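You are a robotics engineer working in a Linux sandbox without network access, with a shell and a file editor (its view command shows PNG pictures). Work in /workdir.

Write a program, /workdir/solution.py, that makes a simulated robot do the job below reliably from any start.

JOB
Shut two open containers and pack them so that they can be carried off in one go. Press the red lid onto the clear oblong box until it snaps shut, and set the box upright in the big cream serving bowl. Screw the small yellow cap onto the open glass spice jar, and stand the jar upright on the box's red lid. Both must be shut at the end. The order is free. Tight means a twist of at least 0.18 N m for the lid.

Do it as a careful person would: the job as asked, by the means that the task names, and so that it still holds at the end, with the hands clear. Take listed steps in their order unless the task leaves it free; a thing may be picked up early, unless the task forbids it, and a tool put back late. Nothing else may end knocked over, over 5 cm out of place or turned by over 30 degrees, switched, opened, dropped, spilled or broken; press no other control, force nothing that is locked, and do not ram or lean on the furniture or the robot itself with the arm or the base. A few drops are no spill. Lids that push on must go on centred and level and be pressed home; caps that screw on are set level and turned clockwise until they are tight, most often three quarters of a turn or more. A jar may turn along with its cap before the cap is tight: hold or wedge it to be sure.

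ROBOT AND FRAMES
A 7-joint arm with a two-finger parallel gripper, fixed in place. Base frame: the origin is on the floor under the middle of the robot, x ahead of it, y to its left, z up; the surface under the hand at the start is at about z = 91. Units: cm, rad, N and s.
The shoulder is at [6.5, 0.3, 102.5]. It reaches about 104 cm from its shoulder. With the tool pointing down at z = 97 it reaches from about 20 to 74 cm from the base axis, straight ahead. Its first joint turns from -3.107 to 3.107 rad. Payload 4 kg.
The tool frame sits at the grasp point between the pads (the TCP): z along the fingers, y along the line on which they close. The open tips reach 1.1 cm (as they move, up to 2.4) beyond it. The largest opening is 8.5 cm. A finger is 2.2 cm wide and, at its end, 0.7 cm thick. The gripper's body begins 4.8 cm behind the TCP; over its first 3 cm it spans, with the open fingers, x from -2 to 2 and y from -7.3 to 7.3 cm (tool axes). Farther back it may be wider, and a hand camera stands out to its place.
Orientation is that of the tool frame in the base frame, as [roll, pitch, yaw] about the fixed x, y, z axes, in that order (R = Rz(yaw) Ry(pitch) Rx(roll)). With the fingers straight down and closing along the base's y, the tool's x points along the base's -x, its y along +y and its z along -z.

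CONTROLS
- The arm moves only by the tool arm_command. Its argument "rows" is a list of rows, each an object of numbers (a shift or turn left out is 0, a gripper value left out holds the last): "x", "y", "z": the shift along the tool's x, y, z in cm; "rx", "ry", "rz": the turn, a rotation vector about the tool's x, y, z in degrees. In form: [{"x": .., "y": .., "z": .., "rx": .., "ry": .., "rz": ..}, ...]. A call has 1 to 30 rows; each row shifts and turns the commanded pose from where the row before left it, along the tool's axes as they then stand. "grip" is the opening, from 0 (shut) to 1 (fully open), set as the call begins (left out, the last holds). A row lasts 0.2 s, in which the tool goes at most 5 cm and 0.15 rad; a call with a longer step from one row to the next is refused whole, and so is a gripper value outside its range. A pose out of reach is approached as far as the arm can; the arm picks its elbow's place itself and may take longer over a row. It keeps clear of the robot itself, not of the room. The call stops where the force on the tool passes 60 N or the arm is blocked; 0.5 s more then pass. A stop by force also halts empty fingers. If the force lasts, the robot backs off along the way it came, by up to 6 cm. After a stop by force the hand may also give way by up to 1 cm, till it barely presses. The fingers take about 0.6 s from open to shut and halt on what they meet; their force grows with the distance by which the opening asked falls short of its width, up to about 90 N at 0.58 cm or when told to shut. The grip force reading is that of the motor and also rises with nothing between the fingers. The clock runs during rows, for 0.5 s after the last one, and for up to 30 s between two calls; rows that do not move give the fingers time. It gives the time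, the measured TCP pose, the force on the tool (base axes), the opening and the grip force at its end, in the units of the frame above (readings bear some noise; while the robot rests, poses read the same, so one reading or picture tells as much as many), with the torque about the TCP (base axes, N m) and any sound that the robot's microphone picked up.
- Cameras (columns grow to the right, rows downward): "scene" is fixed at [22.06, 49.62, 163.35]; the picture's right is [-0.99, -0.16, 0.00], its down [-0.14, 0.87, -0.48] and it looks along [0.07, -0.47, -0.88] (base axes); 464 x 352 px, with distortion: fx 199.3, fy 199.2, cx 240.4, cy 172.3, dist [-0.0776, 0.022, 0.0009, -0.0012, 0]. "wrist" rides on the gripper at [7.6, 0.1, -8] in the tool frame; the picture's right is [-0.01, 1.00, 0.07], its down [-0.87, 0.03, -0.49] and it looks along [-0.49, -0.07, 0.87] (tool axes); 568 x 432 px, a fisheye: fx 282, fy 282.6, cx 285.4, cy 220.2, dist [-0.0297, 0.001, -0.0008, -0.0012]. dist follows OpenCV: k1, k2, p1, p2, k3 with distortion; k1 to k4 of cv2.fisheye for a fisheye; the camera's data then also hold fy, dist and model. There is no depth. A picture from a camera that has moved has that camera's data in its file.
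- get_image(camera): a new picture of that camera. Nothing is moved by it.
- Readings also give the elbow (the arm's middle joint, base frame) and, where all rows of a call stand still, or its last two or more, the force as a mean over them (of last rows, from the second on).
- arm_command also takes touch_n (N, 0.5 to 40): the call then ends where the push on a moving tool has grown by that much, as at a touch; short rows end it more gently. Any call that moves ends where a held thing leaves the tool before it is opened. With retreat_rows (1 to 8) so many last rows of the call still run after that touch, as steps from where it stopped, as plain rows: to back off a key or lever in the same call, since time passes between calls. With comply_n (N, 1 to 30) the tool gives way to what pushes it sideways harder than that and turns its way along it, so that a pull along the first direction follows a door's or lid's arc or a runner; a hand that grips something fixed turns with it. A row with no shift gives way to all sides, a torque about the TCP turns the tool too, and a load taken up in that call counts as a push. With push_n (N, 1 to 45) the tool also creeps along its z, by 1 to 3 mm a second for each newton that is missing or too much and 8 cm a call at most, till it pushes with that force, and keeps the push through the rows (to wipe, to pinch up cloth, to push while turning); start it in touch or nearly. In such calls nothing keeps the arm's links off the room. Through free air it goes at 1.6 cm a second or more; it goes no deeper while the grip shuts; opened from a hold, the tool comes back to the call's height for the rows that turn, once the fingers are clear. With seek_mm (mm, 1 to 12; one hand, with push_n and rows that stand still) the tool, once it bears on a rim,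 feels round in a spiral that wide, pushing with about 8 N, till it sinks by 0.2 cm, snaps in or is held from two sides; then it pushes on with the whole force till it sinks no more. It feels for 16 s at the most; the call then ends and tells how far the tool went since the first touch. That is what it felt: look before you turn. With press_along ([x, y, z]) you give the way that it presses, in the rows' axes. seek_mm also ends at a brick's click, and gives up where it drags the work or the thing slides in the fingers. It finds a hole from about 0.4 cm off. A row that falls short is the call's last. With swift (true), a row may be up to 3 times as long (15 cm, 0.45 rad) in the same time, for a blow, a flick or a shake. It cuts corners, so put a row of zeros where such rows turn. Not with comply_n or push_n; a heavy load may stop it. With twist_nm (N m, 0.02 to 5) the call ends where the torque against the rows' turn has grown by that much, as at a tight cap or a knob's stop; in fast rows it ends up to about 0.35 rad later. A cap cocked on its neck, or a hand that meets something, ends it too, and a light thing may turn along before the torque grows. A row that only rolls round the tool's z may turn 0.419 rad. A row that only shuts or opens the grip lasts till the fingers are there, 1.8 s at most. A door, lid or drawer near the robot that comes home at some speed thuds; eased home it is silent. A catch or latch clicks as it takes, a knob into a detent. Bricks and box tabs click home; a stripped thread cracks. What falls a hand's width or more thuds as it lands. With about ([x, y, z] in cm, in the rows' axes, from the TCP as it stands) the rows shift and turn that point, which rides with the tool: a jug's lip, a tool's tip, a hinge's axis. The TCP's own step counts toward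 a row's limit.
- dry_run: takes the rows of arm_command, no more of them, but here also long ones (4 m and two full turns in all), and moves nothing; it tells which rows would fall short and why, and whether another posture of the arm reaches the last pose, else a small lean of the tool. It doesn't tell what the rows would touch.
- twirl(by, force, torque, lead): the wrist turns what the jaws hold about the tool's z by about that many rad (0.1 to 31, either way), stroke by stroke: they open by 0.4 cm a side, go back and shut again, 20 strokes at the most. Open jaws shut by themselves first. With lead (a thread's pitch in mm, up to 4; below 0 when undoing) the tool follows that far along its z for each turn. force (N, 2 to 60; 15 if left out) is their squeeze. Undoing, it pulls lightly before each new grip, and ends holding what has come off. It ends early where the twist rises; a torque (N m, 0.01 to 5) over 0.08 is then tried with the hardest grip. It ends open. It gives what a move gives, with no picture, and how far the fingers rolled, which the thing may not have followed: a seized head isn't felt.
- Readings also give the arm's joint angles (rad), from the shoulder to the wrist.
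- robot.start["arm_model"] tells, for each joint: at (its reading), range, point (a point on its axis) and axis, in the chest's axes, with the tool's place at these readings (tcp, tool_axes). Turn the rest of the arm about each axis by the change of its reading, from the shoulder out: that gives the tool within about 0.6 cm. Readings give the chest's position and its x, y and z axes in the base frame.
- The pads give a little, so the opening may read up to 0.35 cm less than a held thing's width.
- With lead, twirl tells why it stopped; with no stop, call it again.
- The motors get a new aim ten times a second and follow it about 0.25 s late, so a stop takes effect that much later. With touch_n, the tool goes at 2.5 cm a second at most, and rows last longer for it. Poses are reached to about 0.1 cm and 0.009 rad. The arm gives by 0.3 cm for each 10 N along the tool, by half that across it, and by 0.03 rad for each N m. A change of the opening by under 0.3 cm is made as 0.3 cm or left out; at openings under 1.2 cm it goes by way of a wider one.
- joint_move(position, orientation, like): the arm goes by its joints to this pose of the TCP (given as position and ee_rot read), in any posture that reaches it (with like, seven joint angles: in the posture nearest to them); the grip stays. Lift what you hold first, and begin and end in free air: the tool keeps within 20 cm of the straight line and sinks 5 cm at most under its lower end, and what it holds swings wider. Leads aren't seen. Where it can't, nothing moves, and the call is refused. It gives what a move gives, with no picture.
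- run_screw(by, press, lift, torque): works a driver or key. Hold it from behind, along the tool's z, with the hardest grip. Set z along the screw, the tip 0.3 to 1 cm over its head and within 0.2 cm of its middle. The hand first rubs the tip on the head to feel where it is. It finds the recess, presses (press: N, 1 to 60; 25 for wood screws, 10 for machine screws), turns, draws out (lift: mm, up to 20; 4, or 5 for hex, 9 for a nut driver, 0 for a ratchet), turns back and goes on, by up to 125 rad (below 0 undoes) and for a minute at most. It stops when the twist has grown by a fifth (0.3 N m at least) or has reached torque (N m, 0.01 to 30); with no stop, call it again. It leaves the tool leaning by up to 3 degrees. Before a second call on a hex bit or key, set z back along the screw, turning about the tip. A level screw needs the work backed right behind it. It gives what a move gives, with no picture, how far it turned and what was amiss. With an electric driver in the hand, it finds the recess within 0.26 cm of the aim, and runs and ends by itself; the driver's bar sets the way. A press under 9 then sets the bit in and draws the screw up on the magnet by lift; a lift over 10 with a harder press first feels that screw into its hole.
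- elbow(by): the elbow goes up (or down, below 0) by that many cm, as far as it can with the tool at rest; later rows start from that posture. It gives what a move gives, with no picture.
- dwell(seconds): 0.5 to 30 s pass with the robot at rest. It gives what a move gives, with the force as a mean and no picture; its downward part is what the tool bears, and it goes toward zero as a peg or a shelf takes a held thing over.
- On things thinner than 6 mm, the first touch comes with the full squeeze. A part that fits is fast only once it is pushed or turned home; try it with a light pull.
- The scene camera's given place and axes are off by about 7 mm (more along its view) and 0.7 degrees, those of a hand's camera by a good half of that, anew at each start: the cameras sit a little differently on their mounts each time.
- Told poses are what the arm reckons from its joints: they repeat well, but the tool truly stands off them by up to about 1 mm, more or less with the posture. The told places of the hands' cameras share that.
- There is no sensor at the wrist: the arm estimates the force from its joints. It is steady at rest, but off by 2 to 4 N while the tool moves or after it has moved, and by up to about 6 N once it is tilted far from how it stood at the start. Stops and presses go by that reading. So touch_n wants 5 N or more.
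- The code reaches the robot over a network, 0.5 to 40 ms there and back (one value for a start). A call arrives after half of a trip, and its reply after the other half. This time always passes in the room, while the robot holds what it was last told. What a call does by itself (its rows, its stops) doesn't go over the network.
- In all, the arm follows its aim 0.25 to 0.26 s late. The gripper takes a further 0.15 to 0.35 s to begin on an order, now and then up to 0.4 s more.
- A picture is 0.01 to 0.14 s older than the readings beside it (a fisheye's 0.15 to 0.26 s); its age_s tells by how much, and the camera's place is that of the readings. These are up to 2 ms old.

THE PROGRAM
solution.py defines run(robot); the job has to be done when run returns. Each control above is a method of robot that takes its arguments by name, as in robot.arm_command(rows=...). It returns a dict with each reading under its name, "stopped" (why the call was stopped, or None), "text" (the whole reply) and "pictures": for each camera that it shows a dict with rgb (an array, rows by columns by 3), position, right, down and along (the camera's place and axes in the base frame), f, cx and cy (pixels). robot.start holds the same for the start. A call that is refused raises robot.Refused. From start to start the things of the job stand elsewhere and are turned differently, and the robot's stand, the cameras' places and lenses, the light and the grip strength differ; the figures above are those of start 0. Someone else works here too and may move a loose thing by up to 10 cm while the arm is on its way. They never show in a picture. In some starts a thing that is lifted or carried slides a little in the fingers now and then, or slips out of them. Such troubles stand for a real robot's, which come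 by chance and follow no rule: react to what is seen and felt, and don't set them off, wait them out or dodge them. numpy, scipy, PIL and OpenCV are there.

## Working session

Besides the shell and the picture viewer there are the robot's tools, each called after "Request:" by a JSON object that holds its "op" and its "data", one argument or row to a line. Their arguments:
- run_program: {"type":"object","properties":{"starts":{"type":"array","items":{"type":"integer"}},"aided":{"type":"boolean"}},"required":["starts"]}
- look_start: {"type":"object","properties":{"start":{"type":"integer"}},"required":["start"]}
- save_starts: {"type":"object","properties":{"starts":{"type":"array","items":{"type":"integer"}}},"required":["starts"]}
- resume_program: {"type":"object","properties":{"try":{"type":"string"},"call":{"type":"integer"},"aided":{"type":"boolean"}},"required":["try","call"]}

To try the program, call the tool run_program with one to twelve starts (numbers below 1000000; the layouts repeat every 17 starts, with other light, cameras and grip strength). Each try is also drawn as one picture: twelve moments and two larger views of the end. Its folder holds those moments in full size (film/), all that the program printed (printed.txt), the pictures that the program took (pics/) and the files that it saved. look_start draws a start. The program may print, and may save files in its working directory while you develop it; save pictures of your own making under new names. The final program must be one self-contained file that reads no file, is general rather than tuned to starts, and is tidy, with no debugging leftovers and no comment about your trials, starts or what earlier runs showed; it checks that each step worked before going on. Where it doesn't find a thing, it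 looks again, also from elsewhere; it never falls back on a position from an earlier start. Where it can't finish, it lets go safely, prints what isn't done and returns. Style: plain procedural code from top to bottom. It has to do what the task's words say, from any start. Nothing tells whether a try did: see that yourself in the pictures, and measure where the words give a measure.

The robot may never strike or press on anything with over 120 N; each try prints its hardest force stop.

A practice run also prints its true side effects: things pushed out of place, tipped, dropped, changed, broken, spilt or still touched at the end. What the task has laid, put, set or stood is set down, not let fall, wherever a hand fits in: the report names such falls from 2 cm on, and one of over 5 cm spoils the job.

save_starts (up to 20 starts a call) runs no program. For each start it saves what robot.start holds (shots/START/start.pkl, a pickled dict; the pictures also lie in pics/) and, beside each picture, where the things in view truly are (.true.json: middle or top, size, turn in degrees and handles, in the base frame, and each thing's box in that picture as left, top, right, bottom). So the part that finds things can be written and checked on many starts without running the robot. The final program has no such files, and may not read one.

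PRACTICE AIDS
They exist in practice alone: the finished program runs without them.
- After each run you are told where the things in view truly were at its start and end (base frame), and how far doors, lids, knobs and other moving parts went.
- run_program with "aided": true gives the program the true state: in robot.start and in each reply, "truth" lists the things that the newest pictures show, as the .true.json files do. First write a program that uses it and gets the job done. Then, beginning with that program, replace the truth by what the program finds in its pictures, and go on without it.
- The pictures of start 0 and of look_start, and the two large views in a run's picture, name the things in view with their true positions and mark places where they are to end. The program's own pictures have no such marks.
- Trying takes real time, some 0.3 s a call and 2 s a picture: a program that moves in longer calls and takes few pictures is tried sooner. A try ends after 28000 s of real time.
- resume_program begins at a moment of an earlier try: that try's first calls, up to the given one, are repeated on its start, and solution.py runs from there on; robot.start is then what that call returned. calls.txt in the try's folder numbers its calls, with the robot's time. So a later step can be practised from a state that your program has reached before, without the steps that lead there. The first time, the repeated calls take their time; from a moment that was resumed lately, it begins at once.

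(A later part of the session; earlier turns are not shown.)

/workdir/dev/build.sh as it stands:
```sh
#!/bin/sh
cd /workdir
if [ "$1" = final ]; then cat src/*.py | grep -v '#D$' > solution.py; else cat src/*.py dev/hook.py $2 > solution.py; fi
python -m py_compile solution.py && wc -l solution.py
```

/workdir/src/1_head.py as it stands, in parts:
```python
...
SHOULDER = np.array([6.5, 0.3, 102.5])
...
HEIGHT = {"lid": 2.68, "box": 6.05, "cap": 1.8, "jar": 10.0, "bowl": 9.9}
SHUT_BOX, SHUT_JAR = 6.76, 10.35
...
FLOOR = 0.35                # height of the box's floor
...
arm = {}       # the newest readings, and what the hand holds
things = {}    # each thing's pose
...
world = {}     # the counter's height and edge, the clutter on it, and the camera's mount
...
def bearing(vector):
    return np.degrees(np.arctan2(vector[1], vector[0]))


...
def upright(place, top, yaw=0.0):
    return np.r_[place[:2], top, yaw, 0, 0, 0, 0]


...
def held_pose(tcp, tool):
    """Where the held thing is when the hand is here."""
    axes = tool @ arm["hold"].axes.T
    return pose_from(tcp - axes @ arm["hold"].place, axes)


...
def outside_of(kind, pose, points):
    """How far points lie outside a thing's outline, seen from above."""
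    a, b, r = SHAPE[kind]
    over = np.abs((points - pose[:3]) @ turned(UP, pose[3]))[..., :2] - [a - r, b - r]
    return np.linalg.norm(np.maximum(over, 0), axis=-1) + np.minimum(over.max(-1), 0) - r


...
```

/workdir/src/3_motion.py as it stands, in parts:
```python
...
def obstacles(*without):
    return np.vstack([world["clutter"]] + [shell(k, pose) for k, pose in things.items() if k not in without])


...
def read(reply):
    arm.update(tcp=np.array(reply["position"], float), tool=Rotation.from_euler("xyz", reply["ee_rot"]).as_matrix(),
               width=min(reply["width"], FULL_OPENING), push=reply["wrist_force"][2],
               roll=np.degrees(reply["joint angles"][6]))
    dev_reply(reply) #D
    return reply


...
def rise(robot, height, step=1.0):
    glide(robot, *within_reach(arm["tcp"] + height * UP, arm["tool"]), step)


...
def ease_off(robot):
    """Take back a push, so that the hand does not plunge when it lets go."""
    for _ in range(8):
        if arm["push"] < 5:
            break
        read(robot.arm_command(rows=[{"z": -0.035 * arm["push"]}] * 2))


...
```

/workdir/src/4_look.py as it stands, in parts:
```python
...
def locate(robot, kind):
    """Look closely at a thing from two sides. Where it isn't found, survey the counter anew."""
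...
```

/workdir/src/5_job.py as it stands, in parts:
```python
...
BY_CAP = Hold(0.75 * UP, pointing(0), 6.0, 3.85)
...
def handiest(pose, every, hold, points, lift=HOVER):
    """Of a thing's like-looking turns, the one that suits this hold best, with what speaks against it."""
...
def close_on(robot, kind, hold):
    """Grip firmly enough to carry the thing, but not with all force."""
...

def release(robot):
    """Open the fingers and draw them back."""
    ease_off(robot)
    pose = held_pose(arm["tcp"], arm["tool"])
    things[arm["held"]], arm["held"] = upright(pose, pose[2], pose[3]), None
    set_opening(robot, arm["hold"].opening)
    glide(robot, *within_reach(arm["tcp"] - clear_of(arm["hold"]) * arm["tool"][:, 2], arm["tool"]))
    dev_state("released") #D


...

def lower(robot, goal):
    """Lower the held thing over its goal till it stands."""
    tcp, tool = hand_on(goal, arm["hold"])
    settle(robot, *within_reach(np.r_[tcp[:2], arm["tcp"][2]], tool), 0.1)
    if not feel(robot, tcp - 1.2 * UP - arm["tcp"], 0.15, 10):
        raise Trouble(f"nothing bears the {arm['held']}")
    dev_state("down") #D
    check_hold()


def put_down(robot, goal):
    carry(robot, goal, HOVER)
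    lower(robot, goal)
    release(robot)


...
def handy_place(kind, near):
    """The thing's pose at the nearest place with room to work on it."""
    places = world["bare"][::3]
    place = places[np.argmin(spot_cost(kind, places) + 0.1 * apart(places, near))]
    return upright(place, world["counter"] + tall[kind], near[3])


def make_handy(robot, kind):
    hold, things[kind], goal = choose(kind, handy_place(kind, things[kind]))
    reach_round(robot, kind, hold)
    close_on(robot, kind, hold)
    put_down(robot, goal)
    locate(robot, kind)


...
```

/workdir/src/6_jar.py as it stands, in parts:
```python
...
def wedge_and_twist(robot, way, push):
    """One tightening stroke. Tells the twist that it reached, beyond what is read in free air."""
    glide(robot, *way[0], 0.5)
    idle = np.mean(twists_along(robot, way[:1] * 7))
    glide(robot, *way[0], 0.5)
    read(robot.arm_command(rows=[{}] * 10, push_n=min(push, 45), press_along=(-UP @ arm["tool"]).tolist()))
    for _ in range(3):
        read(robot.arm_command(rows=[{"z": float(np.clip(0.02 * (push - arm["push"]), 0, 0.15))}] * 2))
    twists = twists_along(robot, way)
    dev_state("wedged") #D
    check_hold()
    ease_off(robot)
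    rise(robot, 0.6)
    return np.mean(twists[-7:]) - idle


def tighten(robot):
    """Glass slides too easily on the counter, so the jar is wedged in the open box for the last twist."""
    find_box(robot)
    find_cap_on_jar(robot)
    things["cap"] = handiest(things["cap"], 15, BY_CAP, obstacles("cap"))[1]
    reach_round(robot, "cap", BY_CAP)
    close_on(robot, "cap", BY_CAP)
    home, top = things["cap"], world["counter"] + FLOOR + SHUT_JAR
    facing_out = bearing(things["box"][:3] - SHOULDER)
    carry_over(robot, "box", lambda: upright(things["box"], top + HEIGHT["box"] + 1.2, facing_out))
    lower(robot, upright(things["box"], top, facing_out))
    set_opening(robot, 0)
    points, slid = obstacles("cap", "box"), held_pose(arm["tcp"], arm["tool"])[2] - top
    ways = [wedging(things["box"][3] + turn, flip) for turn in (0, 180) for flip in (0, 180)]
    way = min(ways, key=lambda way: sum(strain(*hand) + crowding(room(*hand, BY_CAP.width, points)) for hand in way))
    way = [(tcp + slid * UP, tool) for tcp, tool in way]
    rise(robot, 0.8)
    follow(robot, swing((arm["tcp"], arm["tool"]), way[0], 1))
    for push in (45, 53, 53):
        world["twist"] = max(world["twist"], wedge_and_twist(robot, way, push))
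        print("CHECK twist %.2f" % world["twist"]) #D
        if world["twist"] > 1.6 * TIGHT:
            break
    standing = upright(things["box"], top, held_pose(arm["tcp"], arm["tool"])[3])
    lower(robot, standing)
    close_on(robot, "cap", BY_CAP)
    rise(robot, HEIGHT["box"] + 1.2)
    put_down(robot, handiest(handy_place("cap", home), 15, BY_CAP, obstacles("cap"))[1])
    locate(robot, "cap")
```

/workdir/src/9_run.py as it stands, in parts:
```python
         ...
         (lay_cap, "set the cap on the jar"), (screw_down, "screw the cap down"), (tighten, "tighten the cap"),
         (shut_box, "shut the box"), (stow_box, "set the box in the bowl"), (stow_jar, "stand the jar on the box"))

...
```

View /workdir/runs/044_start0/film.png

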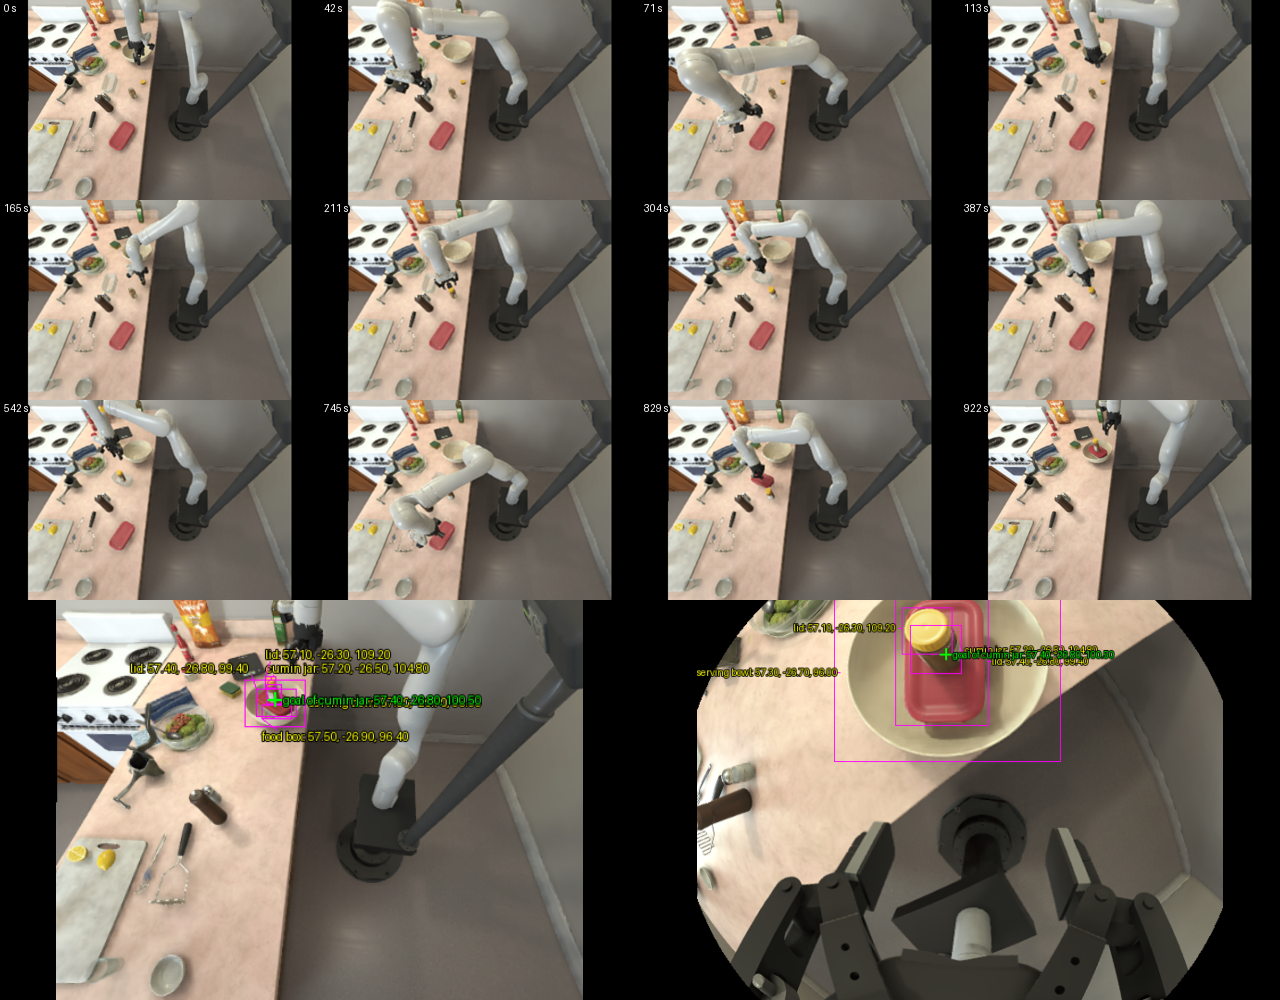

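```bash
cd /workdir && grep -v "spot\|refine\|survey" runs/044_start3/log.txt | cut -c1-200
```

```text
  touch lid 2.85 t 87.8 [49.6  34.37  4.82] F [0.3, -0.7, 1.8] Mz 0.12 w 0.0 q7 6 ('lid', [49.5, 34.3, 93.5], -120.0, 0) stopped in row 27: the force on the tool chan
   choose jar [0.3, 0.2, 0.6]
   gripped jar 4.2 4.2 15.9
  down t 126.5 [62.19  6.07  6.32] F [2.8, 0.1, 0.0] Mz 0.21 w 4.2 q7 -4 ('jar', [62.5, 6.0, 96.7], 11.0, 0) stopped in row 21: the force on the tool chan
  released t 130.1 [58.03  6.02 13.33] F [2.8, 0.3, 0.1] Mz 0.07 w 7.56 q7 -8 ('jar', [62.2, 6.0, 96.7], 11.0, 0) 
centre cost jar 0.05 90
   gripped jar 4.28 4.28 16.6
   gripped jar 4.28 4.28 16.9
 #25 centred jar [ 62.14   5.81 101.68] err [-0.05 -0.04 -0.02 -0.  ] [0. 0. 0. 0.] tilt 0
  released t 176.7 [62.16  5.83 13.42] F [-0.3, 0.9, -0.1] Mz 0.01 w 7.56 q7 40 ('jar', [62.2, 5.8, 96.7], 10.0, 0) 
centre cost cap 5.89 90
   gripped cap 3.92 3.92 24.3
   gripped cap 3.84 3.84 16.0
 #26 centred cap [49.74 -3.09 93.46] err [ 0.01 -0.06 -0.04 -0.  ] [0. 0. 0. 0.] tilt 0
 #27 in hand share 1.00 cap [ 62.26   5.81 105.61] err [ 0.09  0.16  0.11 -0.  ] [0.17 0.15 0.   0.  ] tilt 0
 #27    expected cap [ 62.1    5.9  105.46] err [-0.   -0.   -0.04 -0.  ] [0.11 0.18 0.   0.  ] tilt 0
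  cap touch t 218.1 [62.2   5.82 11.44] F [0.1, 0.2, 1.8] Mz 0.11 w 3.84 q7 -3 ('jar', [62.2, 5.8, 96.7], 10.0, 0) ('cap', [62.2, 5.8, 101.5], -27.0, 0) stopped in row 30: the force on the tool chan
  released t 220.1 [62.19  5.76 14.16] F [1.0, 0.3, 0.9] Mz -0.02 w 6.0 q7 -4 ('jar', [62.2, 5.8, 96.7], 10.0, 0) ('cap', [62.2, 5.8, 101.4], -27.0, 0) 
  touch cap 10.68 t 241.8 [62.25  5.77 13.02] F [0.3, -0.7, 1.5] Mz 0.08 w 0.0 q7 -2 ('jar', [62.2, 5.8, 96.7], 10.0, 0) ('cap', [62.2, 5.8, 101.4], -27.0, 0) stopped in row 28: the force on the tool 
   gripped cap 3.92 3.92 24.7
  stroke t 266.8 [62.37  5.83 11.2 ] F [1.5, -0.1, 18.1] Mz 0.07 w 3.92 q7 -98 ('jar', [62.4, 5.7, 96.7], 9.0, 0) ('cap', [62.4, 5.7, 101.2], 113.0, 0) 
   gripped cap 3.89 3.89 24.2
  stroke t 289.0 [62.33  5.83 11.14] F [0.7, 0.3, 31.1] Mz 0.08 w 3.89 q7 -98 ('jar', [62.4, 5.9, 96.7], -159.0, 0) ('cap', [62.4, 5.9, 101.2], -107.0, 1) 
  released t 292.3 [62.2   5.91 13.8 ] F [-0.1, 0.4, 1.4] Mz -0.05 w 6.04 q7 -99 ('jar', [62.2, 6.0, 96.7], -159.0, 0) ('cap', [62.2, 6.0, 101.1], -106.0, 0) 
  touch cap 10.37 t 305.4 [62.14  5.9  12.71] F [0.0, 0.2, 1.8] Mz 0.08 w 0.0 q7 -2 ('jar', [62.2, 6.0, 96.7], -159.0, 0) ('cap', [62.2, 6.0, 101.1], -106.0, 0) stopped in row 27: the force on the too
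  touch cap 10.38 t 336.4 [62.29  5.95 12.72] F [-0.1, 1.2, 1.6] Mz 0.11 w 0.0 q7 7 ('jar', [62.3, 6.0, 96.7], -159.0, 0) ('cap', [62.3, 6.0, 101.1], -106.0, 0) stopped in row 28: the force on the too
   gripped cap 3.89 3.89 24.1
  down t 364.4 [49.33 12.64 11.55] F [-1.2, 0.7, 0.9] Mz 0.13 w 3.89 q7 1 ('box', [49.3, 12.6, 94.7], 85.0, 0) ('jar', [49.3, 12.6, 97.1], -143.0, 0) ('cap', [49.4, 12.6, 101.6], -91.0, 0) stopped in 
   twists [-0.03 -0.08  0.03  0.05 -0.04 -0.07] [-1.3, 0.2, -1.2]
   twists [0.37 0.24 0.22 0.27 0.11 0.16 0.16 0.21 0.21 0.28 0.18 0.32] [4.8, -4.6, 41.7]
  wedged t 397.7 [47.32 11.85 11.66] F [4.8, -4.6, 41.7] Mz 0.37 w 3.89 q7 2 ('box', [49.3, 12.7, 94.7], 85.0, 0) ('jar', [47.6, 11.1, 97.3], -134.0, 7) ('cap', [47.4, 11.6, 101.7], -82.0, 7) 
CHECK twist 0.24
   twists [-0.01  0.12  0.04  0.05  0.16  0.1 ] [-0.5, 0.9, -0.7]
   twists [0.21 0.26 0.18 0.11 0.2  0.28 0.3  0.2  0.27 0.19 0.19 0.32] [-4.3, -0.1, 52.0]
  wedged t 432.4 [46.74 12.27 11.58] F [-4.3, -0.1, 52.0] Mz 0.28 w 3.89 q7 5 ('box', [48.3, 12.9, 94.7], 82.0, 0) ('jar', [46.8, 11.8, 97.2], -134.0, 3) ('cap', [46.8, 12.1, 101.6], -81.0, 4) 
CHECK twist 0.24
   twists [ 0.02  0.05 -0.04  0.07 -0.   -0.02] [0.1, 0.7, -0.7]
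   twists [0.25 0.23 0.18 0.19 0.14 0.21 0.17 0.2  0.27 0.18 0.31 0.23] [-3.5, 0.8, 50.6]
  wedged t 467.1 [46.8  12.25 11.6 ] F [-3.5, 0.8, 50.6] Mz 0.16 w 3.89 q7 5 ('box', [48.1, 12.8, 94.7], 81.0, 0) ('jar', [46.9, 11.8, 97.2], -133.0, 4) ('cap', [46.8, 12.1, 101.6], -81.0, 4) 
CHECK twist 0.24
  down t 473.7 [49.23 12.6  11.59] F [0.2, 0.6, 1.7] Mz 0.13 w 3.89 q7 9 ('box', [48.3, 12.8, 94.7], 82.0, 0) ('jar', [49.4, 12.6, 97.2], -134.0, 2) ('cap', [49.3, 12.6, 101.6], -81.0, 2) stopped in r
   SLID cap [ 0.23 -0.02  0.1 ] tilt 0 t 475.8 w 4.32
   gripped cap 3.89 3.89 24.0
  down t 488.1 [62.    5.95 11.19] F [1.1, -0.5, 0.9] Mz 0.06 w 3.89 q7 -3 ('jar', [62.3, 5.9, 96.7], -159.0, 0) ('cap', [62.3, 5.9, 101.1], -106.0, 0) stopped in row 18: the force on the tool chan
  released t 490.8 [61.98  5.96 13.75] F [0.3, 0.3, -0.2] Mz -0.07 w 6.0 q7 -3 ('jar', [62.3, 5.9, 96.7], -159.0, 0) ('cap', [62.3, 5.9, 101.1], -106.0, 0) 
   choose lid [0.2, 0.8, 0.8, 1.7, 0.8, 1.7]
  touch lid 2.69 t 531.2 [49.62 34.27  4.66] F [-0.5, 0.0, 2.6] Mz 0.07 w 0.0 q7 22 ('lid', [49.5, 34.3, 93.5], -120.0, 0) stopped in row 28: the force on the tool chan
   gripped lid 1.2 1.2 13.6
 #44 in hand share 1.00 lid [ 43.77  13.26 102.21] err [-0.01 -0.17 -0.59 -0.1 ] [ 7.86 -0.58  0.    0.  ] tilt 8
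 #44    expected lid [ 43.69  13.31 102.08] err [ 0.02 -0.09 -0.72  0.47] [ 8.28 -0.11  0.    0.  ] tilt 8
   stage False [0.08 0.11 1.14] 0.0 1 box [48.8, 12.2, 94.7] 0 1.2
  released t 559.3 [53.03 11.67 10.58] F [0.0, -0.1, 1.1] Mz -0.06 w 2.52 q7 67 ('box', [48.8, 12.2, 94.7], 82.0, 0) ('lid', [48.8, 12.2, 97.8], -98.0, 0) 
  touch lid 6.91 t 569.9 [48.77 12.26  8.88] F [1.0, -0.3, 2.3] Mz 0.04 w 0.0 q7 8 ('box', [48.8, 12.2, 94.7], 82.0, 0) ('lid', [48.8, 12.2, 97.8], -98.0, 0) stopped in row 22: the force on the tool c
  pressed t 572.0 [48.79 12.26  8.84] F [-4.1, -1.7, 25.0] Mz 0.04 w 0.0 q7 8 ('box', [48.8, 12.2, 94.7], 82.0, 0) ('lid', [48.8, 12.2, 97.7], -98.0, 0) 
   !! t 574.2 ['heard: snap']
  pressed t 574.2 [48.75 12.28  8.69] F [-8.3, -2.9, 44.3] Mz 0.06 w 0.0 q7 8 ('box', [48.8, 12.2, 94.7], 82.0, 0) ('lid', [48.8, 12.2, 97.6], -98.0, 0) 
   choose lid [0.1, 0.1, 0.7, 0.7, 0.7, 0.7]
  touch lid 6.82 t 605.8 [48.81 12.13  8.79] F [-0.1, -0.5, 1.5] Mz 0.06 w 0.0 q7 67 ('box', [48.8, 12.2, 94.7], 82.0, 0) ('lid', [48.8, 12.2, 97.6], -98.0, 0) stopped in row 26: the force on the tool
   gripped lid 1.2 1.2 13.6
 #51 in hand share 0.98 lid [ 54.08 -21.42 103.31] err [-0.01  0.12 -0.49 -0.25] [-6.37  0.22  0.    0.  ] tilt 6
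 #51    expected lid [ 53.99 -21.28 103.69] err [ 0.11  0.   -0.11 -0.13] [-0.21  0.    0.    0.  ] tilt 6
   SLID lid [ 0.14 -0.69  1.5 ] tilt 1 t 623.4 w 1.0
   !! t 623.4 ['stopped in row 3: the held thing left the tool; the commanded pose is now the measured one']
TROUBLE stow_box stopped in row 3: the held thing left the tool; the commanded pose is now the measured one
  trouble t 623.4 [ 55.03 -17.12  12.87] F [-0.5, -0.2, 0.0] Mz -0.05 w 1.0 q7 10 ('box', [54.2, -21.1, 97.2], -16.0, 1) ('lid', [54.2, -21.1, 100.1], 164.0, 1) ('bowl', [54.2, -21.2, 96.7], 88.0, 0) 
   choose cap [0.2, 0.1, 0.4]
   gripped cap 4.28 4.24 18.8
  down t 683.3 [ 54.34 -21.2   15.2 ] F [1.5, -0.6, 1.7] Mz 0.3 w 4.24 q7 -1 ('box', [54.2, -21.1, 97.2], -16.0, 1) ('jar', [54.3, -21.2, 105.5], 171.0, 1) ('lid', [54.2, -21.1, 100.1], 164.0, 1) ('ca
  released t 686.8 [ 50.55 -18.98  22.57] F [2.3, -0.2, -0.9] Mz 0.03 w 7.48 q7 -10 ('box', [54.2, -21.1, 97.2], -16.0, 1) ('jar', [54.1, -21.2, 105.5], 171.0, 1) ('lid', [54.2, -21.1, 100.1], 164.0, 
Done.
```

```bash
cd /workdir && python - <<'E'
s=open('src/6_jar.py').read()
s=s.replace('''    home, top = things["cap"], world["counter"] + FLOOR + SHUT_JAR
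    facing_out = bearing(things["box"][:3] - SHOULDER)
''','''    top, facing_out = world["counter"] + FLOOR + SHUT_JAR, bearing(things["box"][:3] - SHOULDER)
''')
s=s.replace('''    standing = upright(things["box"], top, held_pose(arm["tcp"], arm["tool"])[3])
    lower(robot, standing)
    close_on(robot, "cap", BY_CAP)
    rise(robot, HEIGHT["box"] + 1.2)
    put_down(robot, handiest(handy_place("cap", home), 15, BY_CAP, obstacles("cap"))[1])
    locate(robot, "cap")
''','''    lower(robot, upright(way[2][0], top, held_pose(arm["tcp"], arm["tool"])[3]))


def unbox_jar(robot):
    if outside_of("box", things["box"], locate(robot, "cap")[:3]) < 4:
        make_handy(robot, "cap")
''')
s=s.replace('''        world["twist"] = max(world["twist"], wedge_and_twist(robot, way, push))
        print("CHECK twist %.2f" % world["twist"]) #D
''','''        world["twist"] = max(world["twist"], wedge_and_twist(robot, way, push))
''')
s=s.replace('''    rise(robot, 0.6)
    return np.mean''','''    rise(robot, 0.6)
    print("CHECK twist raw %.2f idle %.2f net %.2f" % (np.mean(twists[-7:]), idle, np.mean(twists[-7:]) - idle)) #D
    return np.mean''')
s=s.replace('''held_pose(arm["tcp"], arm["tool"])[3]))


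def unbox''','''held_pose(arm["tcp"], arm["tool"])[3]))
    release(robot)


def unbox''')
open('src/6_jar.py','w').write(s)
s=open('src/5_job.py').read()
s=s.replace('''    lower(robot, goal)
    release(robot)


def let_go''','''    lower(robot, goal)
    release(robot)[2] = goal[2]


def let_go''')
s=s.replace('''    """Open the fingers and draw them back."""
    ease_off(robot)
    pose = held_pose(arm["tcp"], arm["tool"])
    things[arm["held"]], arm["held"] = upright(pose, pose[2], pose[3]), None
''','''    """Open the fingers and draw them back from a thing whose top is now at this height."""
    ease_off(robot)
    pose = held_pose(arm["tcp"], arm["tool"])
    things[arm["held"]], arm["held"] = upright(pose, top or pose[2], pose[3]), None
''').replace("def release(robot):","def release(robot, top=None):").replace("release(robot)[2] = goal[2]","release(robot, goal[2])")
open('src/5_job.py','w').write(s)
s=open('src/9_run.py').read()
s=s.replace('''         (shut_box, "shut the box"), (stow_box, "set the box in the bowl"), (stow_jar, "stand the jar on the box"))''','''         (unbox_jar, "take the jar out of the box"), (shut_box, "shut the box"),
         (stow_box, "set the box in the bowl"), (stow_jar, "stand the jar on the box"))''')
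open('src/9_run.py','w').write(s)
E
dev/build.sh dev
```

```text
1384 solution.py
```

Request:
{"op": "run_program", "data": {
  "starts": [1,4,5,6,7,8,9,10],
  "aided": true
}}

```text
start 1: the program ran to its end; ended at 839 s after 437 calls; force stops 0; side effects: none; picture: runs/045_start1/film.png
truly, at the start (base frame, cm): food box middle [46.9, -0.8, 93.9], turned -48.0 degrees; serving bowl top [48.7, -35.9, 91.6], turned 86.0 degrees; cumin jar middle [72.9, -30.3, 95.8], turned 149.0 degrees; lid middle [48.8, 18.6, 92.7], turned -56.0 degrees; salt shaker middle [64.8, 4.8, 95.2], turned -116.0 degrees; pepper mill head middle [74.0, 10.7, 105.2], turned to 0.0 degrees (shut 0.0, open 360.0); pepper mill middle [74.0, 10.7, 96.8], turned -69.0 degrees; lid middle [45.5, -17.3, 91.7], turned -106.0 degrees; potato masher middle [79.0, 31.4, 93.8], turned 72.0 degrees
truly, at the end (base frame, cm): food box middle [48.6, -35.8, 96.3], turned -46.0 degrees; cumin jar middle [48.9, -35.6, 104.6], turned 156.0 degrees; lid middle [48.7, -35.8, 99.2], turned -46.0 degrees; lid middle [49.1, -35.6, 109.1], turned 5.0 degrees; serving bowl middle [48.7, -35.9, 95.8], turned 86.0 degrees; sponge middle [71.6, -56.8, 92.5]; peeled avocado half middle [82.5, -30.3, 92.8]; avocado chunk middle [86.7, -32.0, 93.5]; peeled avocado half middle [87.1, -27.7, 94.9]; tomato piece middle [88.2, -34.3, 95.3]; peeled avocado half middle [86.2, -23.8, 92.8]; green chilli piece middle [88.3, -32.8, 95.2]; peeled avocado half middle [87.1, -36.7, 92.8]; tomato piece middle [88.9, -33.2, 95.8]; tomato piece middle [88.7, -31.9, 95.2]; green chilli piece middle [89.4, -35.0, 95.9]
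truly, parts that move: pepper mill head turns from 0 (shut) to 360 (open) degrees: 0 at the start, 0 to 0 on the way, 0 at the end; citrus press lever turns from 143 (shut) to 0 (open) degrees: -0 at the start, -0 to -0 on the way, -0 at the end
   SLID jar [-0.3   0.03  0.23] tilt 2 t 126.1 w 4.16
CHECK twist raw 0.26 idle 0.03 net 0.23
CHECK twist raw 0.32 idle 0.00 net 0.32
TROUBLE unbox_jar the fingers missed the cap
   SLID lid [-1.04  0.53  8.31] tilt 0 t 555.0 w 1.0
TROUBLE shut_box stopped in row 6: the held thing left the tool; the commanded pose is now the measured one
   SLID lid [-0.12  0.47  6.75] tilt 0 t 596.6 w 1.0
TROUBLE shut_box stopped in row 4: the held thing left the tool; the commanded pose is now the measured one
   SLID lid [0.  0.  0.3] tilt 5 t 640.8 w 1.2
TROUBLE lost sight of cap {'name': 'lid', 'centre': [49.1, -35.6, 109.1], 'size': [3.9, 3.9, 1.8], 'yaw': 5.0, 'tilt': 2, 'foot_top_z': [108.1, 110.0]}
TROUBLE lost sight of cap {'name': 'lid', 'centre': [49.1, -35.6, 109.1], 'size': [3.9, 3.9, 1.8], 'yaw': 5.0, 'tilt': 2, 'foot_top_z': [108.1, 110.0]}
TROUBLE gave up (dev)
end t 839.1 pictures 87 cpu 28

start 4: the program ran to its end; ended at 483 s after 254 calls; force stops 0; side effects: cumin jar is still touched; cumin jar/cap is still touched; picture: runs/045_start4/film.png
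truly, at the start (base frame, cm): food box middle [60.2, -2.5, 93.8], turned 91.0 degrees; serving bowl top [47.6, -40.4, 91.6], turned 175.0 degrees; cumin jar middle [70.2, -5.9, 95.8], turned 1.0 degrees; lid middle [42.7, 30.0, 92.6], turned -102.0 degrees; pepper mill head middle [66.2, 19.4, 105.1], turned to 0.0 degrees (shut 0.0, open 360.0); pepper mill middle [66.2, 19.4, 96.7], turned -122.0 degrees
truly, at the end (base frame, cm): food box middle [61.7, -2.7, 93.8], turned 78.0 degrees; serving bowl top [47.6, -40.4, 91.6], turned 175.0 degrees; cumin jar middle [46.4, -14.5, 116.2], turned -157.0 degrees; lid middle [42.7, 30.0, 92.6], turned -102.0 degrees; lid middle [45.7, -14.2, 120.6], turned -111.0 degrees; serving bowl middle [47.6, -40.4, 95.8], turned 175.0 degrees; pepper mill head middle [66.2, 19.4, 105.1], turned to 0.0 degrees (shut 0.0, open 360.0); salt shaker middle [72.0, 10.1, 95.2], turned -100.0 degrees
truly, parts that move: pepper mill head turns from 0 (shut) to 360 (open) degrees: 0 at the start, 0 to 0 on the way, 0 at the end; citrus press lever turns from 143 (shut) to 0 (open) degrees: -0 at the start, -0 to -0 on the way, -0 at the end
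   SLID cap [-0.04  0.   -0.24] tilt 6 t 385.8 w 3.95
   SLID cap [-0.04 -0.05 -0.32] tilt 6 t 387.7 w 3.93
CHECK twist raw 0.33 idle 0.05 net 0.28
CHECK twist raw 0.44 idle 0.06 net 0.37
TROUBLE tighten nothing bears the cap
TROUBLE let_go nothing bears the cap
TROUBLE let_go nothing bears the cap
TROUBLE let_go nothing bears the cap
Not done: tighten the cap, take the jar out of the box, shut the box, set the box in the bowl, stand the jar on the box
end t 483.0 pictures 36 cpu 16

start 5: the program ran to its end; ended at 693 s after 376 calls; force stops 0; side effects: none; picture: runs/045_start5/film.png
truly, at the start (base frame, cm): food box middle [54.8, 5.7, 94.8], turned -145.0 degrees; serving bowl top [50.1, -36.1, 92.6], turned 98.0 degrees; cumin jar middle [64.6, -15.3, 96.8], turned 79.0 degrees; lid middle [51.0, 25.7, 93.6], turned -66.0 degrees; serving bowl middle [50.1, -36.1, 96.8], turned 98.0 degrees; lid middle [53.9, -9.4, 92.7], turned -78.0 degrees
truly, at the end (base frame, cm): food box middle [55.0, 4.7, 94.8], turned -150.0 degrees; serving bowl top [50.1, -36.1, 92.6], turned 98.0 degrees; cumin jar middle [55.4, 6.2, 97.2], turned -159.0 degrees; lid middle [51.0, 25.7, 93.6], turned -66.0 degrees; lid middle [55.4, 6.2, 101.6], turned 127.0 degrees; pepper mill head middle [71.4, 13.7, 106.1], turned to 0.0 degrees (shut 0.0, open 360.0); salt shaker middle [70.7, 5.0, 96.2], turned -132.0 degrees; pepper mill middle [71.4, 13.7, 97.7], turned -105.0 degrees
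truly, parts that move: pepper mill head turns from 0 (shut) to 360 (open) degrees: 0 at the start, 0 to 0 on the way, 0 at the end; kitchen scale tare button slides from 0 (shut) to 2 (open) mm: -0 at the start, -0 to -0 on the way, -0 at the end; citrus press lever turns from 143 (shut) to 0 (open) degrees: -0 at the start, -0 to -0 on the way, -0 at the end
   SLID cap [ 0.06 -0.01 -0.23] tilt 0 t 205.6 w 3.89
CHECK twist raw 0.03 idle -0.09 net 0.12
CHECK twist raw -0.03 idle -0.13 net 0.11
CHECK twist raw 0.09 idle -0.11 net 0.20
TROUBLE lost sight of cap {'name': 'lid', 'centre': [55.5, 6.3, 101.6], 'size': [3.9, 3.9, 1.8], 'yaw': 127.0, 'tilt': 0, 'foot_top_z': [100.7, 102.5]}
TROUBLE unbox_jar the fingers missed the cap
TROUBLE unbox_jar the fingers missed the cap
TROUBLE unbox_jar the fingers missed the cap
TROUBLE unbox_jar the fingers missed the cap
TROUBLE unbox_jar the fingers missed the cap
TROUBLE unbox_jar the fingers missed the cap
Not done: take the jar out of the box, shut the box, set the box in the bowl, stand the jar on the box
end t 692.8 pictures 66 cpu 22

start 6: the program ran to its end; ended at 411 s after 207 calls; force stops 0; side effects: cumin jar tipped; cumin jar was dropped, not set down; picture: runs/045_start6/film.png
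truly, at the start (base frame, cm): food box middle [60.1, -0.6, 93.2], turned 87.0 degrees; serving bowl top [55.8, -30.0, 91.0], turned -6.0 degrees; cumin jar middle [47.3, 7.7, 95.2], turned 43.0 degrees; lid middle [59.5, 25.9, 92.0], turned -55.0 degrees; serving bowl middle [55.8, -30.0, 95.2], turned -6.0 degrees; lid middle [48.4, -12.1, 91.1], turned -80.0 degrees
truly, at the end (base frame, cm): food box middle [60.1, -0.6, 93.2], turned 87.0 degrees; cumin jar middle [53.8, 13.3, 92.3], turned -173.0 degrees; lid middle [59.4, 25.9, 92.0], turned -55.0 degrees; lid middle [53.2, 17.7, 92.3], turned -173.0 degrees; pepper mill head middle [79.9, 16.2, 104.5], turned to 0.0 degrees (shut 0.0, open 360.0); salt shaker middle [76.1, 6.9, 94.6], turned -58.0 degrees; pepper mill middle [79.9, 16.2, 96.1], turned -47.0 degrees; potato masher middle [77.3, 39.1, 93.2], turned 110.0 degrees
truly, parts that move: pepper mill head turns from 0 (shut) to 360 (open) degrees: 0 at the start, 0 to 0 on the way, 0 at the end; citrus press lever turns from 143 (shut) to 0 (open) degrees: -0 at the start, -0 to -0 on the way, -0 at the end
   SLID cap [ 0.51 -4.61 15.56] tilt 90 t 341.7 w 3.6
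TROUBLE tighten stopped in row 7: the held thing left the tool; the commanded pose is now the measured one
TROUBLE lost sight of cap {'name': 'lid', 'centre': [53.2, 17.7, 92.3], 'size': [3.9, 3.9, 1.8], 'yaw': -173.0, 'tilt': 90, 'foot_top_z': [90.3, 94.4]}
TROUBLE lost sight of cap {'name': 'lid', 'centre': [53.2, 17.7, 92.3], 'size': [3.9, 3.9, 1.8], 'yaw': -173.0, 'tilt': 90, 'foot_top_z': [90.3, 94.4]}
TROUBLE gave up (dev)
end t 411.2 pictures 51 cpu 17

start 7: the program ran to its end; ended at 733 s after 372 calls; force stops 0; side effects: none; picture: runs/045_start7/film.png
truly, at the start (base frame, cm): food box middle [44.4, 3.2, 93.2], turned 88.0 degrees; serving bowl top [47.3, -36.0, 91.0], turned 167.0 degrees; cumin jar middle [77.8, -8.2, 95.2], turned 39.0 degrees; lid middle [46.7, 23.1, 92.0], turned -78.0 degrees; serving bowl middle [47.3, -36.0, 95.2], turned 167.0 degrees; lid middle [44.8, -13.4, 91.1], turned -125.0 degrees
truly, at the end (base frame, cm): food box middle [47.1, -35.9, 95.6], turned -29.0 degrees; serving bowl top [47.3, -36.0, 91.0], turned 167.0 degrees; cumin jar middle [47.2, -35.7, 104.0], turned -125.0 degrees; lid middle [47.2, -35.9, 98.6], turned 151.0 degrees; lid middle [47.3, -35.7, 108.5], turned 85.0 degrees; serving bowl middle [47.3, -36.0, 95.2], turned 167.0 degrees; sponge middle [72.8, -44.3, 91.8]
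truly, parts that move: pepper mill head turns from 0 (shut) to 360 (open) degrees: 0 at the start, 0 to 0 on the way, 0 at the end; citrus press lever turns from 143 (shut) to 0 (open) degrees: -0 at the start, -0 to -0 on the way, -0 at the end
CHECK twist raw 0.19 idle -0.01 net 0.19
CHECK twist raw 0.32 idle -0.01 net 0.33
TROUBLE lost sight of cap {'name': 'lid', 'centre': [47.3, -35.7, 108.5], 'size': [3.9, 3.9, 1.8], 'yaw': 85.0, 'tilt': 2, 'foot_top_z': [107.5, 109.4]}
TROUBLE lost sight of cap {'name': 'lid', 'centre': [47.3, -35.7, 108.5], 'size': [3.9, 3.9, 1.8], 'yaw': 85.0, 'tilt': 2, 'foot_top_z': [107.5, 109.4]}
TROUBLE gave up (dev)
end t 733.5 pictures 74 cpu 21

start 8: the program ran to its end; ended at 631 s after 346 calls; force stops 0; side effects: none; picture: runs/045_start8/film.png
truly, at the start (base frame, cm): food box middle [54.9, 5.1, 94.7], turned 122.0 degrees; serving bowl top [53.9, -28.8, 92.4], turned -19.0 degrees; cumin jar middle [72.9, -4.1, 96.6], turned -131.0 degrees; lid middle [55.3, 24.8, 93.5], turned -90.0 degrees; pepper mill head middle [71.7, 18.4, 105.9], turned to 0.0 degrees (shut 0.0, open 360.0); lid middle [46.5, -6.2, 92.5], turned -113.0 degrees; pepper mill middle [71.7, 18.4, 97.6], turned -135.0 degrees; potato masher middle [75.4, 32.1, 94.6], turned 111.0 degrees; salt shaker middle [80.3, 8.8, 96.0], turned -95.0 degrees
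truly, at the end (base frame, cm): food box middle [55.7, 5.4, 94.7], turned 117.0 degrees; serving bowl top [53.9, -28.8, 92.4], turned -19.0 degrees; cumin jar middle [54.8, 5.9, 97.0], turned -118.0 degrees; lid middle [55.3, 24.8, 93.5], turned -90.0 degrees; lid middle [54.8, 5.9, 101.5], turned -42.0 degrees; pepper mill head middle [71.7, 18.4, 105.9], turned to 0.0 degrees (shut 0.0, open 360.0); pepper mill middle [71.7, 18.4, 97.6], turned -135.0 degrees; salt shaker middle [80.3, 8.8, 96.0], turned -95.0 degrees; serving bowl middle [53.9, -28.8, 96.6], turned -19.0 degrees
truly, parts that move: pepper mill head turns from 0 (shut) to 360 (open) degrees: 0 at the start, 0 to 0 on the way, 0 at the end; citrus press lever turns from 143 (shut) to 0 (open) degrees: -0 at the start, -0 to -0 on the way, -0 at the end
CHECK twist raw 0.31 idle 0.10 net 0.21
CHECK twist raw 0.29 idle 0.04 net 0.25
CHECK twist raw 0.33 idle 0.08 net 0.25
TROUBLE unbox_jar the fingers missed the cap
TROUBLE unbox_jar the fingers missed the cap
TROUBLE unbox_jar the fingers missed the cap
TROUBLE unbox_jar the fingers missed the cap
TROUBLE unbox_jar the fingers missed the cap
TROUBLE unbox_jar the fingers missed the cap
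Not done: take the jar out of the box, shut the box, set the box in the bowl, stand the jar on the box
end t 631.3 pictures 54 cpu 19

start 9: the program ran to its end; ended at 731 s after 386 calls; force stops 0; side effects: none; picture: runs/045_start9/film.png
truly, at the start (base frame, cm): food box middle [46.9, 2.5, 93.8], turned -9.0 degrees; serving bowl top [47.3, -48.8, 91.6], turned 81.0 degrees; cumin jar middle [60.3, -8.0, 95.8], turned -126.0 degrees; lid middle [48.0, 18.8, 92.6], turned -92.0 degrees; lid middle [49.2, -19.8, 91.7], turned -122.0 degrees; pepper mill head middle [67.2, 9.1, 105.1], turned to 0.0 degrees (shut 0.0, open 360.0); pepper mill middle [67.2, 9.1, 96.7], turned -135.0 degrees; serving bowl middle [47.3, -48.8, 95.8], turned 81.0 degrees
truly, at the end (base frame, cm): food box middle [47.2, -48.7, 96.2], turned -106.0 degrees; cumin jar middle [47.6, -49.0, 104.6], turned 64.0 degrees; lid middle [47.2, -48.8, 99.1], turned 74.0 degrees; lid middle [47.7, -49.0, 109.0], turned 128.0 degrees; serving bowl middle [47.3, -48.8, 95.8], turned 81.0 degrees
truly, parts that move: pepper mill head turns from 0 (shut) to 360 (open) degrees: 0 at the start, 0 to 0 on the way, 0 at the end; citrus press lever turns from 143 (shut) to 0 (open) degrees: -0 at the start, -0 to -0 on the way, -0 at the end; kitchen scale tare button slides from 0 (shut) to 2 (open) mm: -0 at the start, -0 to -0 on the way, -0 at the end
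CHECK twist raw 0.12 idle -0.10 net 0.21
CHECK twist raw 0.14 idle -0.09 net 0.23
CHECK twist raw 0.18 idle -0.08 net 0.26
TROUBLE shut_box the lid slipped out of the fingers
Done.
end t 730.9 pictures 64 cpu 22

start 10: the program ran to its end; ended at 702 s after 362 calls; force stops 0; side effects: none; picture: runs/045_start10/film.png
truly, at the start (base frame, cm): food box middle [64.8, -10.9, 93.6], turned 175.0 degrees; serving bowl top [58.4, -37.2, 91.4], turned -97.0 degrees; cumin jar middle [50.2, -4.4, 95.6], turned 64.0 degrees; lid middle [53.7, 17.7, 92.4], turned -64.0 degrees; lid middle [48.6, -18.3, 91.5], turned -56.0 degrees; serving bowl middle [58.4, -37.2, 95.6], turned -97.0 degrees
truly, at the end (base frame, cm): food box middle [58.3, -37.2, 96.0], turned -165.0 degrees; cumin jar middle [58.5, -37.2, 104.4], turned 159.0 degrees; lid middle [58.3, -37.2, 99.0], turned 15.0 degrees; lid middle [58.5, -37.2, 108.9], turned 84.0 degrees; serving bowl middle [58.4, -37.2, 95.6], turned -97.0 degrees; pepper mill head middle [65.3, 7.3, 104.9], turned to 0.0 degrees (shut 0.0, open 360.0); pepper mill middle [65.3, 7.3, 96.6], turned -73.0 degrees
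truly, parts that move: pepper mill head turns from 0 (shut) to 360 (open) degrees: 0 at the start, 0 to 0 on the way, 0 at the end; citrus press lever turns from 143 (shut) to 0 (open) degrees: -0 at the start, -0 to -0 on the way, -0 at the end
CHECK twist raw 0.05 idle -0.08 net 0.13
CHECK twist raw -0.02 idle -0.12 net 0.10
CHECK twist raw -0.04 idle -0.12 net 0.09
TROUBLE unbox_jar the fingers missed the cap
Not done: tighten the cap
end t 701.5 pictures 62 cpu 23
```

```bash
cd /workdir; for s in 10 5 4; do echo == $s; grep -A40 -m1 "twists" runs/045_start$s/log.txt | grep -v "spot\|refine\|survey" | cut -c1-260 | head -24; done
```

```text
== 10
   twists [-0.07 -0.04 -0.2  -0.06 -0.05 -0.02] [2.8, -1.0, -0.8]
   twists [ 0.05 -0.04  0.04  0.12  0.17  0.12  0.06  0.05  0.05  0.08  0.05 -0.05] [5.0, 7.7, 40.9]
  wedged t 357.8 [ 66.16 -12.78  11.7 ] F [5.0, 7.7, 40.9] Mz 0.06 w 3.87 q7 -44 ('box', [64.8, -10.9, 93.6], 175.0, 0) ('jar', [67.2, -12.6, 96.2], -171.0, 10) ('cap', [66.5, -12.8, 100.6], 114.0, 10) 
CHECK twist raw 0.05 idle -0.08 net 0.13
   twists [-0.1  -0.21 -0.06 -0.07 -0.17 -0.11] [3.3, 0.5, -1.1]
   !! t 389.5 ['stopped in row 2: the arm was blocked; the commanded pose is now the measured one']
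   twists [ 0.04  0.01 -0.04 -0.02 -0.06  0.01 -0.1 ] [1.6, 0.6, -0.5]
  wedged t 389.5 [ 66.24 -13.18  11.66] F [1.6, 0.6, -0.5] Mz -0.12 w 3.87 q7 1 ('box', [64.5, -11.9, 93.6], 172.0, 0) ('jar', [67.1, -13.3, 96.2], -121.0, 8) ('cap', [66.5, -13.2, 100.6], 163.0, 8) stopped in row 2: the arm was blocked; the co
CHECK twist raw -0.02 idle -0.12 net 0.10
   twists [-0.12 -0.15 -0.11 -0.16 -0.14 -0.07] [2.2, 0.0, -1.2]
   !! t 412.4 ['stopped in row 2: the arm was blocked; the commanded pose is now the measured one']
   twists [-0.05  0.02 -0.08] [0.9, 0.2, 3.2]
  wedged t 412.4 [ 66.18 -12.16  11.67] F [0.9, 0.2, 3.2] Mz -0.1 w 3.87 q7 37 ('box', [64.5, -11.9, 93.6], 172.0, 0) ('jar', [67.0, -12.2, 96.2], -82.0, 7) ('cap', [66.5, -12.2, 100.6], -157.0, 7) stopped in row 2: the arm was blocked; the co
CHECK twist raw -0.04 idle -0.12 net 0.09
  down t 416.9 [ 65.66 -11.84  11.62] F [3.3, 0.2, 1.1] Mz -0.16 w 3.87 q7 36 ('box', [64.5, -11.9, 93.6], 172.0, 0) ('jar', [65.6, -11.9, 96.0], -82.0, 1) ('cap', [65.7, -11.9, 100.5], -157.0, 1) stopped in row 10: the force on the tool chan
  released t 419.4 [ 65.66 -11.84  14.17] F [2.5, -1.3, -0.4] Mz 0.01 w 6.05 q7 36 ('box', [64.5, -11.9, 93.6], 172.0, 0) ('jar', [65.5, -11.9, 96.0], -82.0, 0) ('cap', [65.5, -11.9, 100.5], -157.0, 0) 
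   choose cap [0.6, 1.1, 3.9]
TROUBLE unbox_jar the fingers missed the cap
  trouble t 444.3 [ 65.44 -11.79   6.81] F [2.1, -0.8, 0.5] Mz 0.06 w 4.61 q7 102 ('box', [64.5, -11.9, 93.6], 172.0, 0) ('jar', [65.4, -11.9, 96.0], -82.0, 0) ('cap', [65.5, -11.9, 100.5], -157.0, 0) 
   choose cap [0.6, 1.1, 3.9]
   gripped cap 4.56 4.56 21.6
  down t 489.7 [ 48.98 -15.04   6.47] F [1.8, -1.5, 1.5] Mz -0.1 w 4.56 q7 5 ('jar', [49.0, -15.0, 95.6], 173.0, 0) ('cap', [49.0, -15.0, 100.1], 98.0, 0) stopped in row 19: the force on the tool chan
  released t 493.0 [ 47.03 -14.5   13.91] F [2.0, 1.8, -0.4] Mz -0.22 w 7.49 q7 6 ('jar', [49.0, -15.0, 95.6], 173.0, 0) ('cap', [49.0, -15.0, 100.1], 98.0, 0) 
   choose lid [0.2, 0.2, 0.8, 0.8, 0.8, 0.8]
== 5
   twists [-0.23 -0.11 -0.05 -0.03 -0.04 -0.1 ] [-0.8, 0.9, 0.5]
   twists [-0.15 -0.19 -0.02  0.1   0.12  0.09  0.04  0.01 -0.02  0.02 -0.    0.03] [-0.5, 10.8, 40.0]
  wedged t 402.4 [57.34  4.79 12.59] F [-0.5, 10.8, 40.0] Mz 0.14 w 3.89 q7 -24 ('box', [54.9, 5.5, 94.8], -147.0, 0) ('jar', [58.1, 5.7, 97.4], -159.0, 9) ('cap', [57.6, 5.1, 101.8], 127.0, 9) 
CHECK twist raw 0.03 idle -0.09 net 0.12
   twists [ 0.05 -0.27 -0.17 -0.15 -0.12 -0.14] [-0.1, 1.8, 1.4]
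   twists [-0.05 -0.02 -0.04 -0.03  0.05  0.1  -0.   -0.09 -0.04 -0.03 -0.04 -0.1 ] [-0.1, 1.1, 43.2]
  wedged t 437.5 [57.61  3.91 12.57] F [-0.1, 1.1, 43.2] Mz -0.21 w 3.89 q7 -25 ('box', [55.0, 4.7, 94.8], -150.0, 0) ('jar', [58.0, 4.6, 97.3], -159.0, 6) ('cap', [57.9, 4.1, 101.7], 127.0, 6) 
CHECK twist raw -0.03 idle -0.13 net 0.11
   twists [-0.04  0.04 -0.08 -0.19 -0.15 -0.24] [0.1, 1.8, 0.1]
   twists [-0.07  0.   -0.14 -0.16 -0.12  0.12  0.14  0.14  0.14 -0.02  0.06  0.06] [0.6, 0.7, 43.1]
  wedged t 471.5 [57.59  3.81 12.49] F [0.6, 0.7, 43.1] Mz -0.06 w 3.89 q7 -25 ('box', [55.0, 4.7, 94.8], -150.0, 0) ('jar', [58.1, 4.6, 97.4], -159.0, 8) ('cap', [57.9, 4.0, 101.8], 128.0, 8) 
CHECK twist raw 0.09 idle -0.11 net 0.20
  down t 476.6 [56.03  5.48 12.48] F [2.0, -0.5, 1.0] Mz -0.02 w 3.89 q7 -29 ('box', [55.0, 4.7, 94.8], -150.0, 0) ('jar', [55.8, 5.9, 97.3], -160.0, 5) ('cap', [56.0, 5.6, 101.7], 127.0, 5) stopped in row 8: the force on the tool chang
  released t 478.8 [56.08  5.48 15.04] F [0.7, 0.0, -0.7] Mz 0.01 w 6.05 q7 -29 ('box', [55.0, 4.7, 94.8], -150.0, 0) ('jar', [55.5, 6.3, 97.2], -160.0, 0) ('cap', [55.5, 6.3, 101.6], 127.0, 0) 
TROUBLE lost sight of cap {'name': 'lid', 'centre': [55.5, 6.3, 101.6], 'size': [3.9, 3.9, 1.8], 'yaw': 127.0, 'tilt': 0, 'foot_top_z': [100.7, 102.5]}
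   choose cap [1.2, 2.7, 5.4]
TROUBLE unbox_jar the fingers missed the cap
  trouble t 545.8 [55.52  6.29  6.29] F [0.7, 0.5, 3.3] Mz -0.04 w 5.12 q7 -61 ('box', [55.0, 4.7, 94.8], -150.0, 0) ('jar', [55.5, 6.3, 97.2], -160.0, 0) ('cap', [55.5, 6.3, 101.6], 127.0, 0) 
   choose cap [1.2, 2.7, 5.3]
TROUBLE unbox_jar the fingers missed the cap
  trouble t 573.3 [55.5   6.34  6.29] F [0.7, 1.8, 0.8] Mz -0.13 w 5.12 q7 -62 ('box', [55.0, 4.7, 94.8], -150.0, 0) ('jar', [55.5, 6.3, 97.2], -160.0, 0) ('cap', [55.5, 6.3, 101.6], 127.0, 0) 
   choose cap [1.2, 2.8, 5.4]
TROUBLE unbox_jar the fingers missed the cap
  trouble t 600.4 [55.5   6.24  6.3 ] F [1.5, 1.0, 2.3] Mz -0.19 w 5.12 q7 -63 ('box', [55.0, 4.7, 94.8], -150.0, 0) ('jar', [55.5, 6.2, 97.2], -160.0, 0) ('cap', [55.5, 6.2, 101.6], 127.0, 0) 
== 4
   twists [0.03 0.04 0.05 0.08 0.08 0.04] [0.2, -1.5, -0.9]
   SLID cap [-0.04  0.   -0.24] tilt 6 t 385.8 w 3.95
   SLID cap [-0.04 -0.05 -0.32] tilt 6 t 387.7 w 3.93
   twists [0.17 0.27 0.18 0.22 0.17 0.21 0.28 0.43 0.33 0.42 0.33 0.33] [-11.5, 1.5, 37.6]
  wedged t 399.9 [62.42 -1.   10.31] F [-11.5, 1.5, 37.6] Mz 0.4 w 4.08 q7 -130 ('box', [60.9, -2.5, 93.8], 86.0, 0) ('jar', [62.5, 0.2, 96.4], 73.0, 15) ('cap', [62.5, -0.9, 100.6], 121.0, 15) 
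CHECK twist raw 0.33 idle 0.05 net 0.28
   twists [-0.08  0.02  0.1   0.06  0.11  0.17] [1.1, -1.0, -3.2]
   twists [ 0.07  0.1   0.08  0.07  0.07 -0.03  0.37  0.46  0.51  0.66  0.51  0.56] [-13.4, 6.5, 49.3]
  wedged t 434.6 [62.52 -0.79 10.  ] F [-13.4, 6.5, 49.3] Mz 0.64 w 3.93 q7 -129 ('box', [61.4, -2.4, 93.8], 79.0, 0) ('jar', [63.0, 0.2, 96.4], 75.0, 13) ('cap', [62.7, -0.7, 100.7], 122.0, 13) 
CHECK twist raw 0.44 idle 0.06 net 0.37
TROUBLE tighten nothing bears the cap
  trouble t 439.0 [61.08 -1.37 10.22] F [-1.0, -0.8, -0.2] Mz 0.09 w 3.87 q7 -133 ('box', [61.7, -2.7, 93.8], 78.0, 0) ('jar', [61.6, -1.0, 96.5], 73.0, 6) ('cap', [61.2, -1.3, 100.9], 120.0, 6) 
TROUBLE let_go nothing bears the cap
  trouble t 456.2 [ 59.   -18.96   9.93] F [0.0, -2.8, -0.7] Mz 0.03 w 3.87 q7 8 ('jar', [58.4, -18.8, 96.2], -152.0, 6) ('cap', [58.8, -18.9, 100.6], -106.0, 6) 
TROUBLE let_go nothing bears the cap
  trouble t 466.9 [ 59.06 -18.99   9.79] F [0.4, -1.7, -2.3] Mz 0.1 w 3.87 q7 8 ('jar', [58.4, -18.9, 96.1], -152.0, 6) ('cap', [58.9, -18.9, 100.5], -106.0, 6) 
TROUBLE let_go nothing bears the cap
  trouble t 477.7 [ 58.95 -19.05   9.83] F [-0.6, -2.4, -0.3] Mz 0.21 w 3.87 q7 8 ('jar', [58.3, -18.9, 96.1], -152.0, 6) ('cap', [58.8, -19.0, 100.5], -106.0, 6) 
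Not done: tighten the cap, take the jar out of the box, shut the box, set the box in the bowl, stand the jar on the box
```

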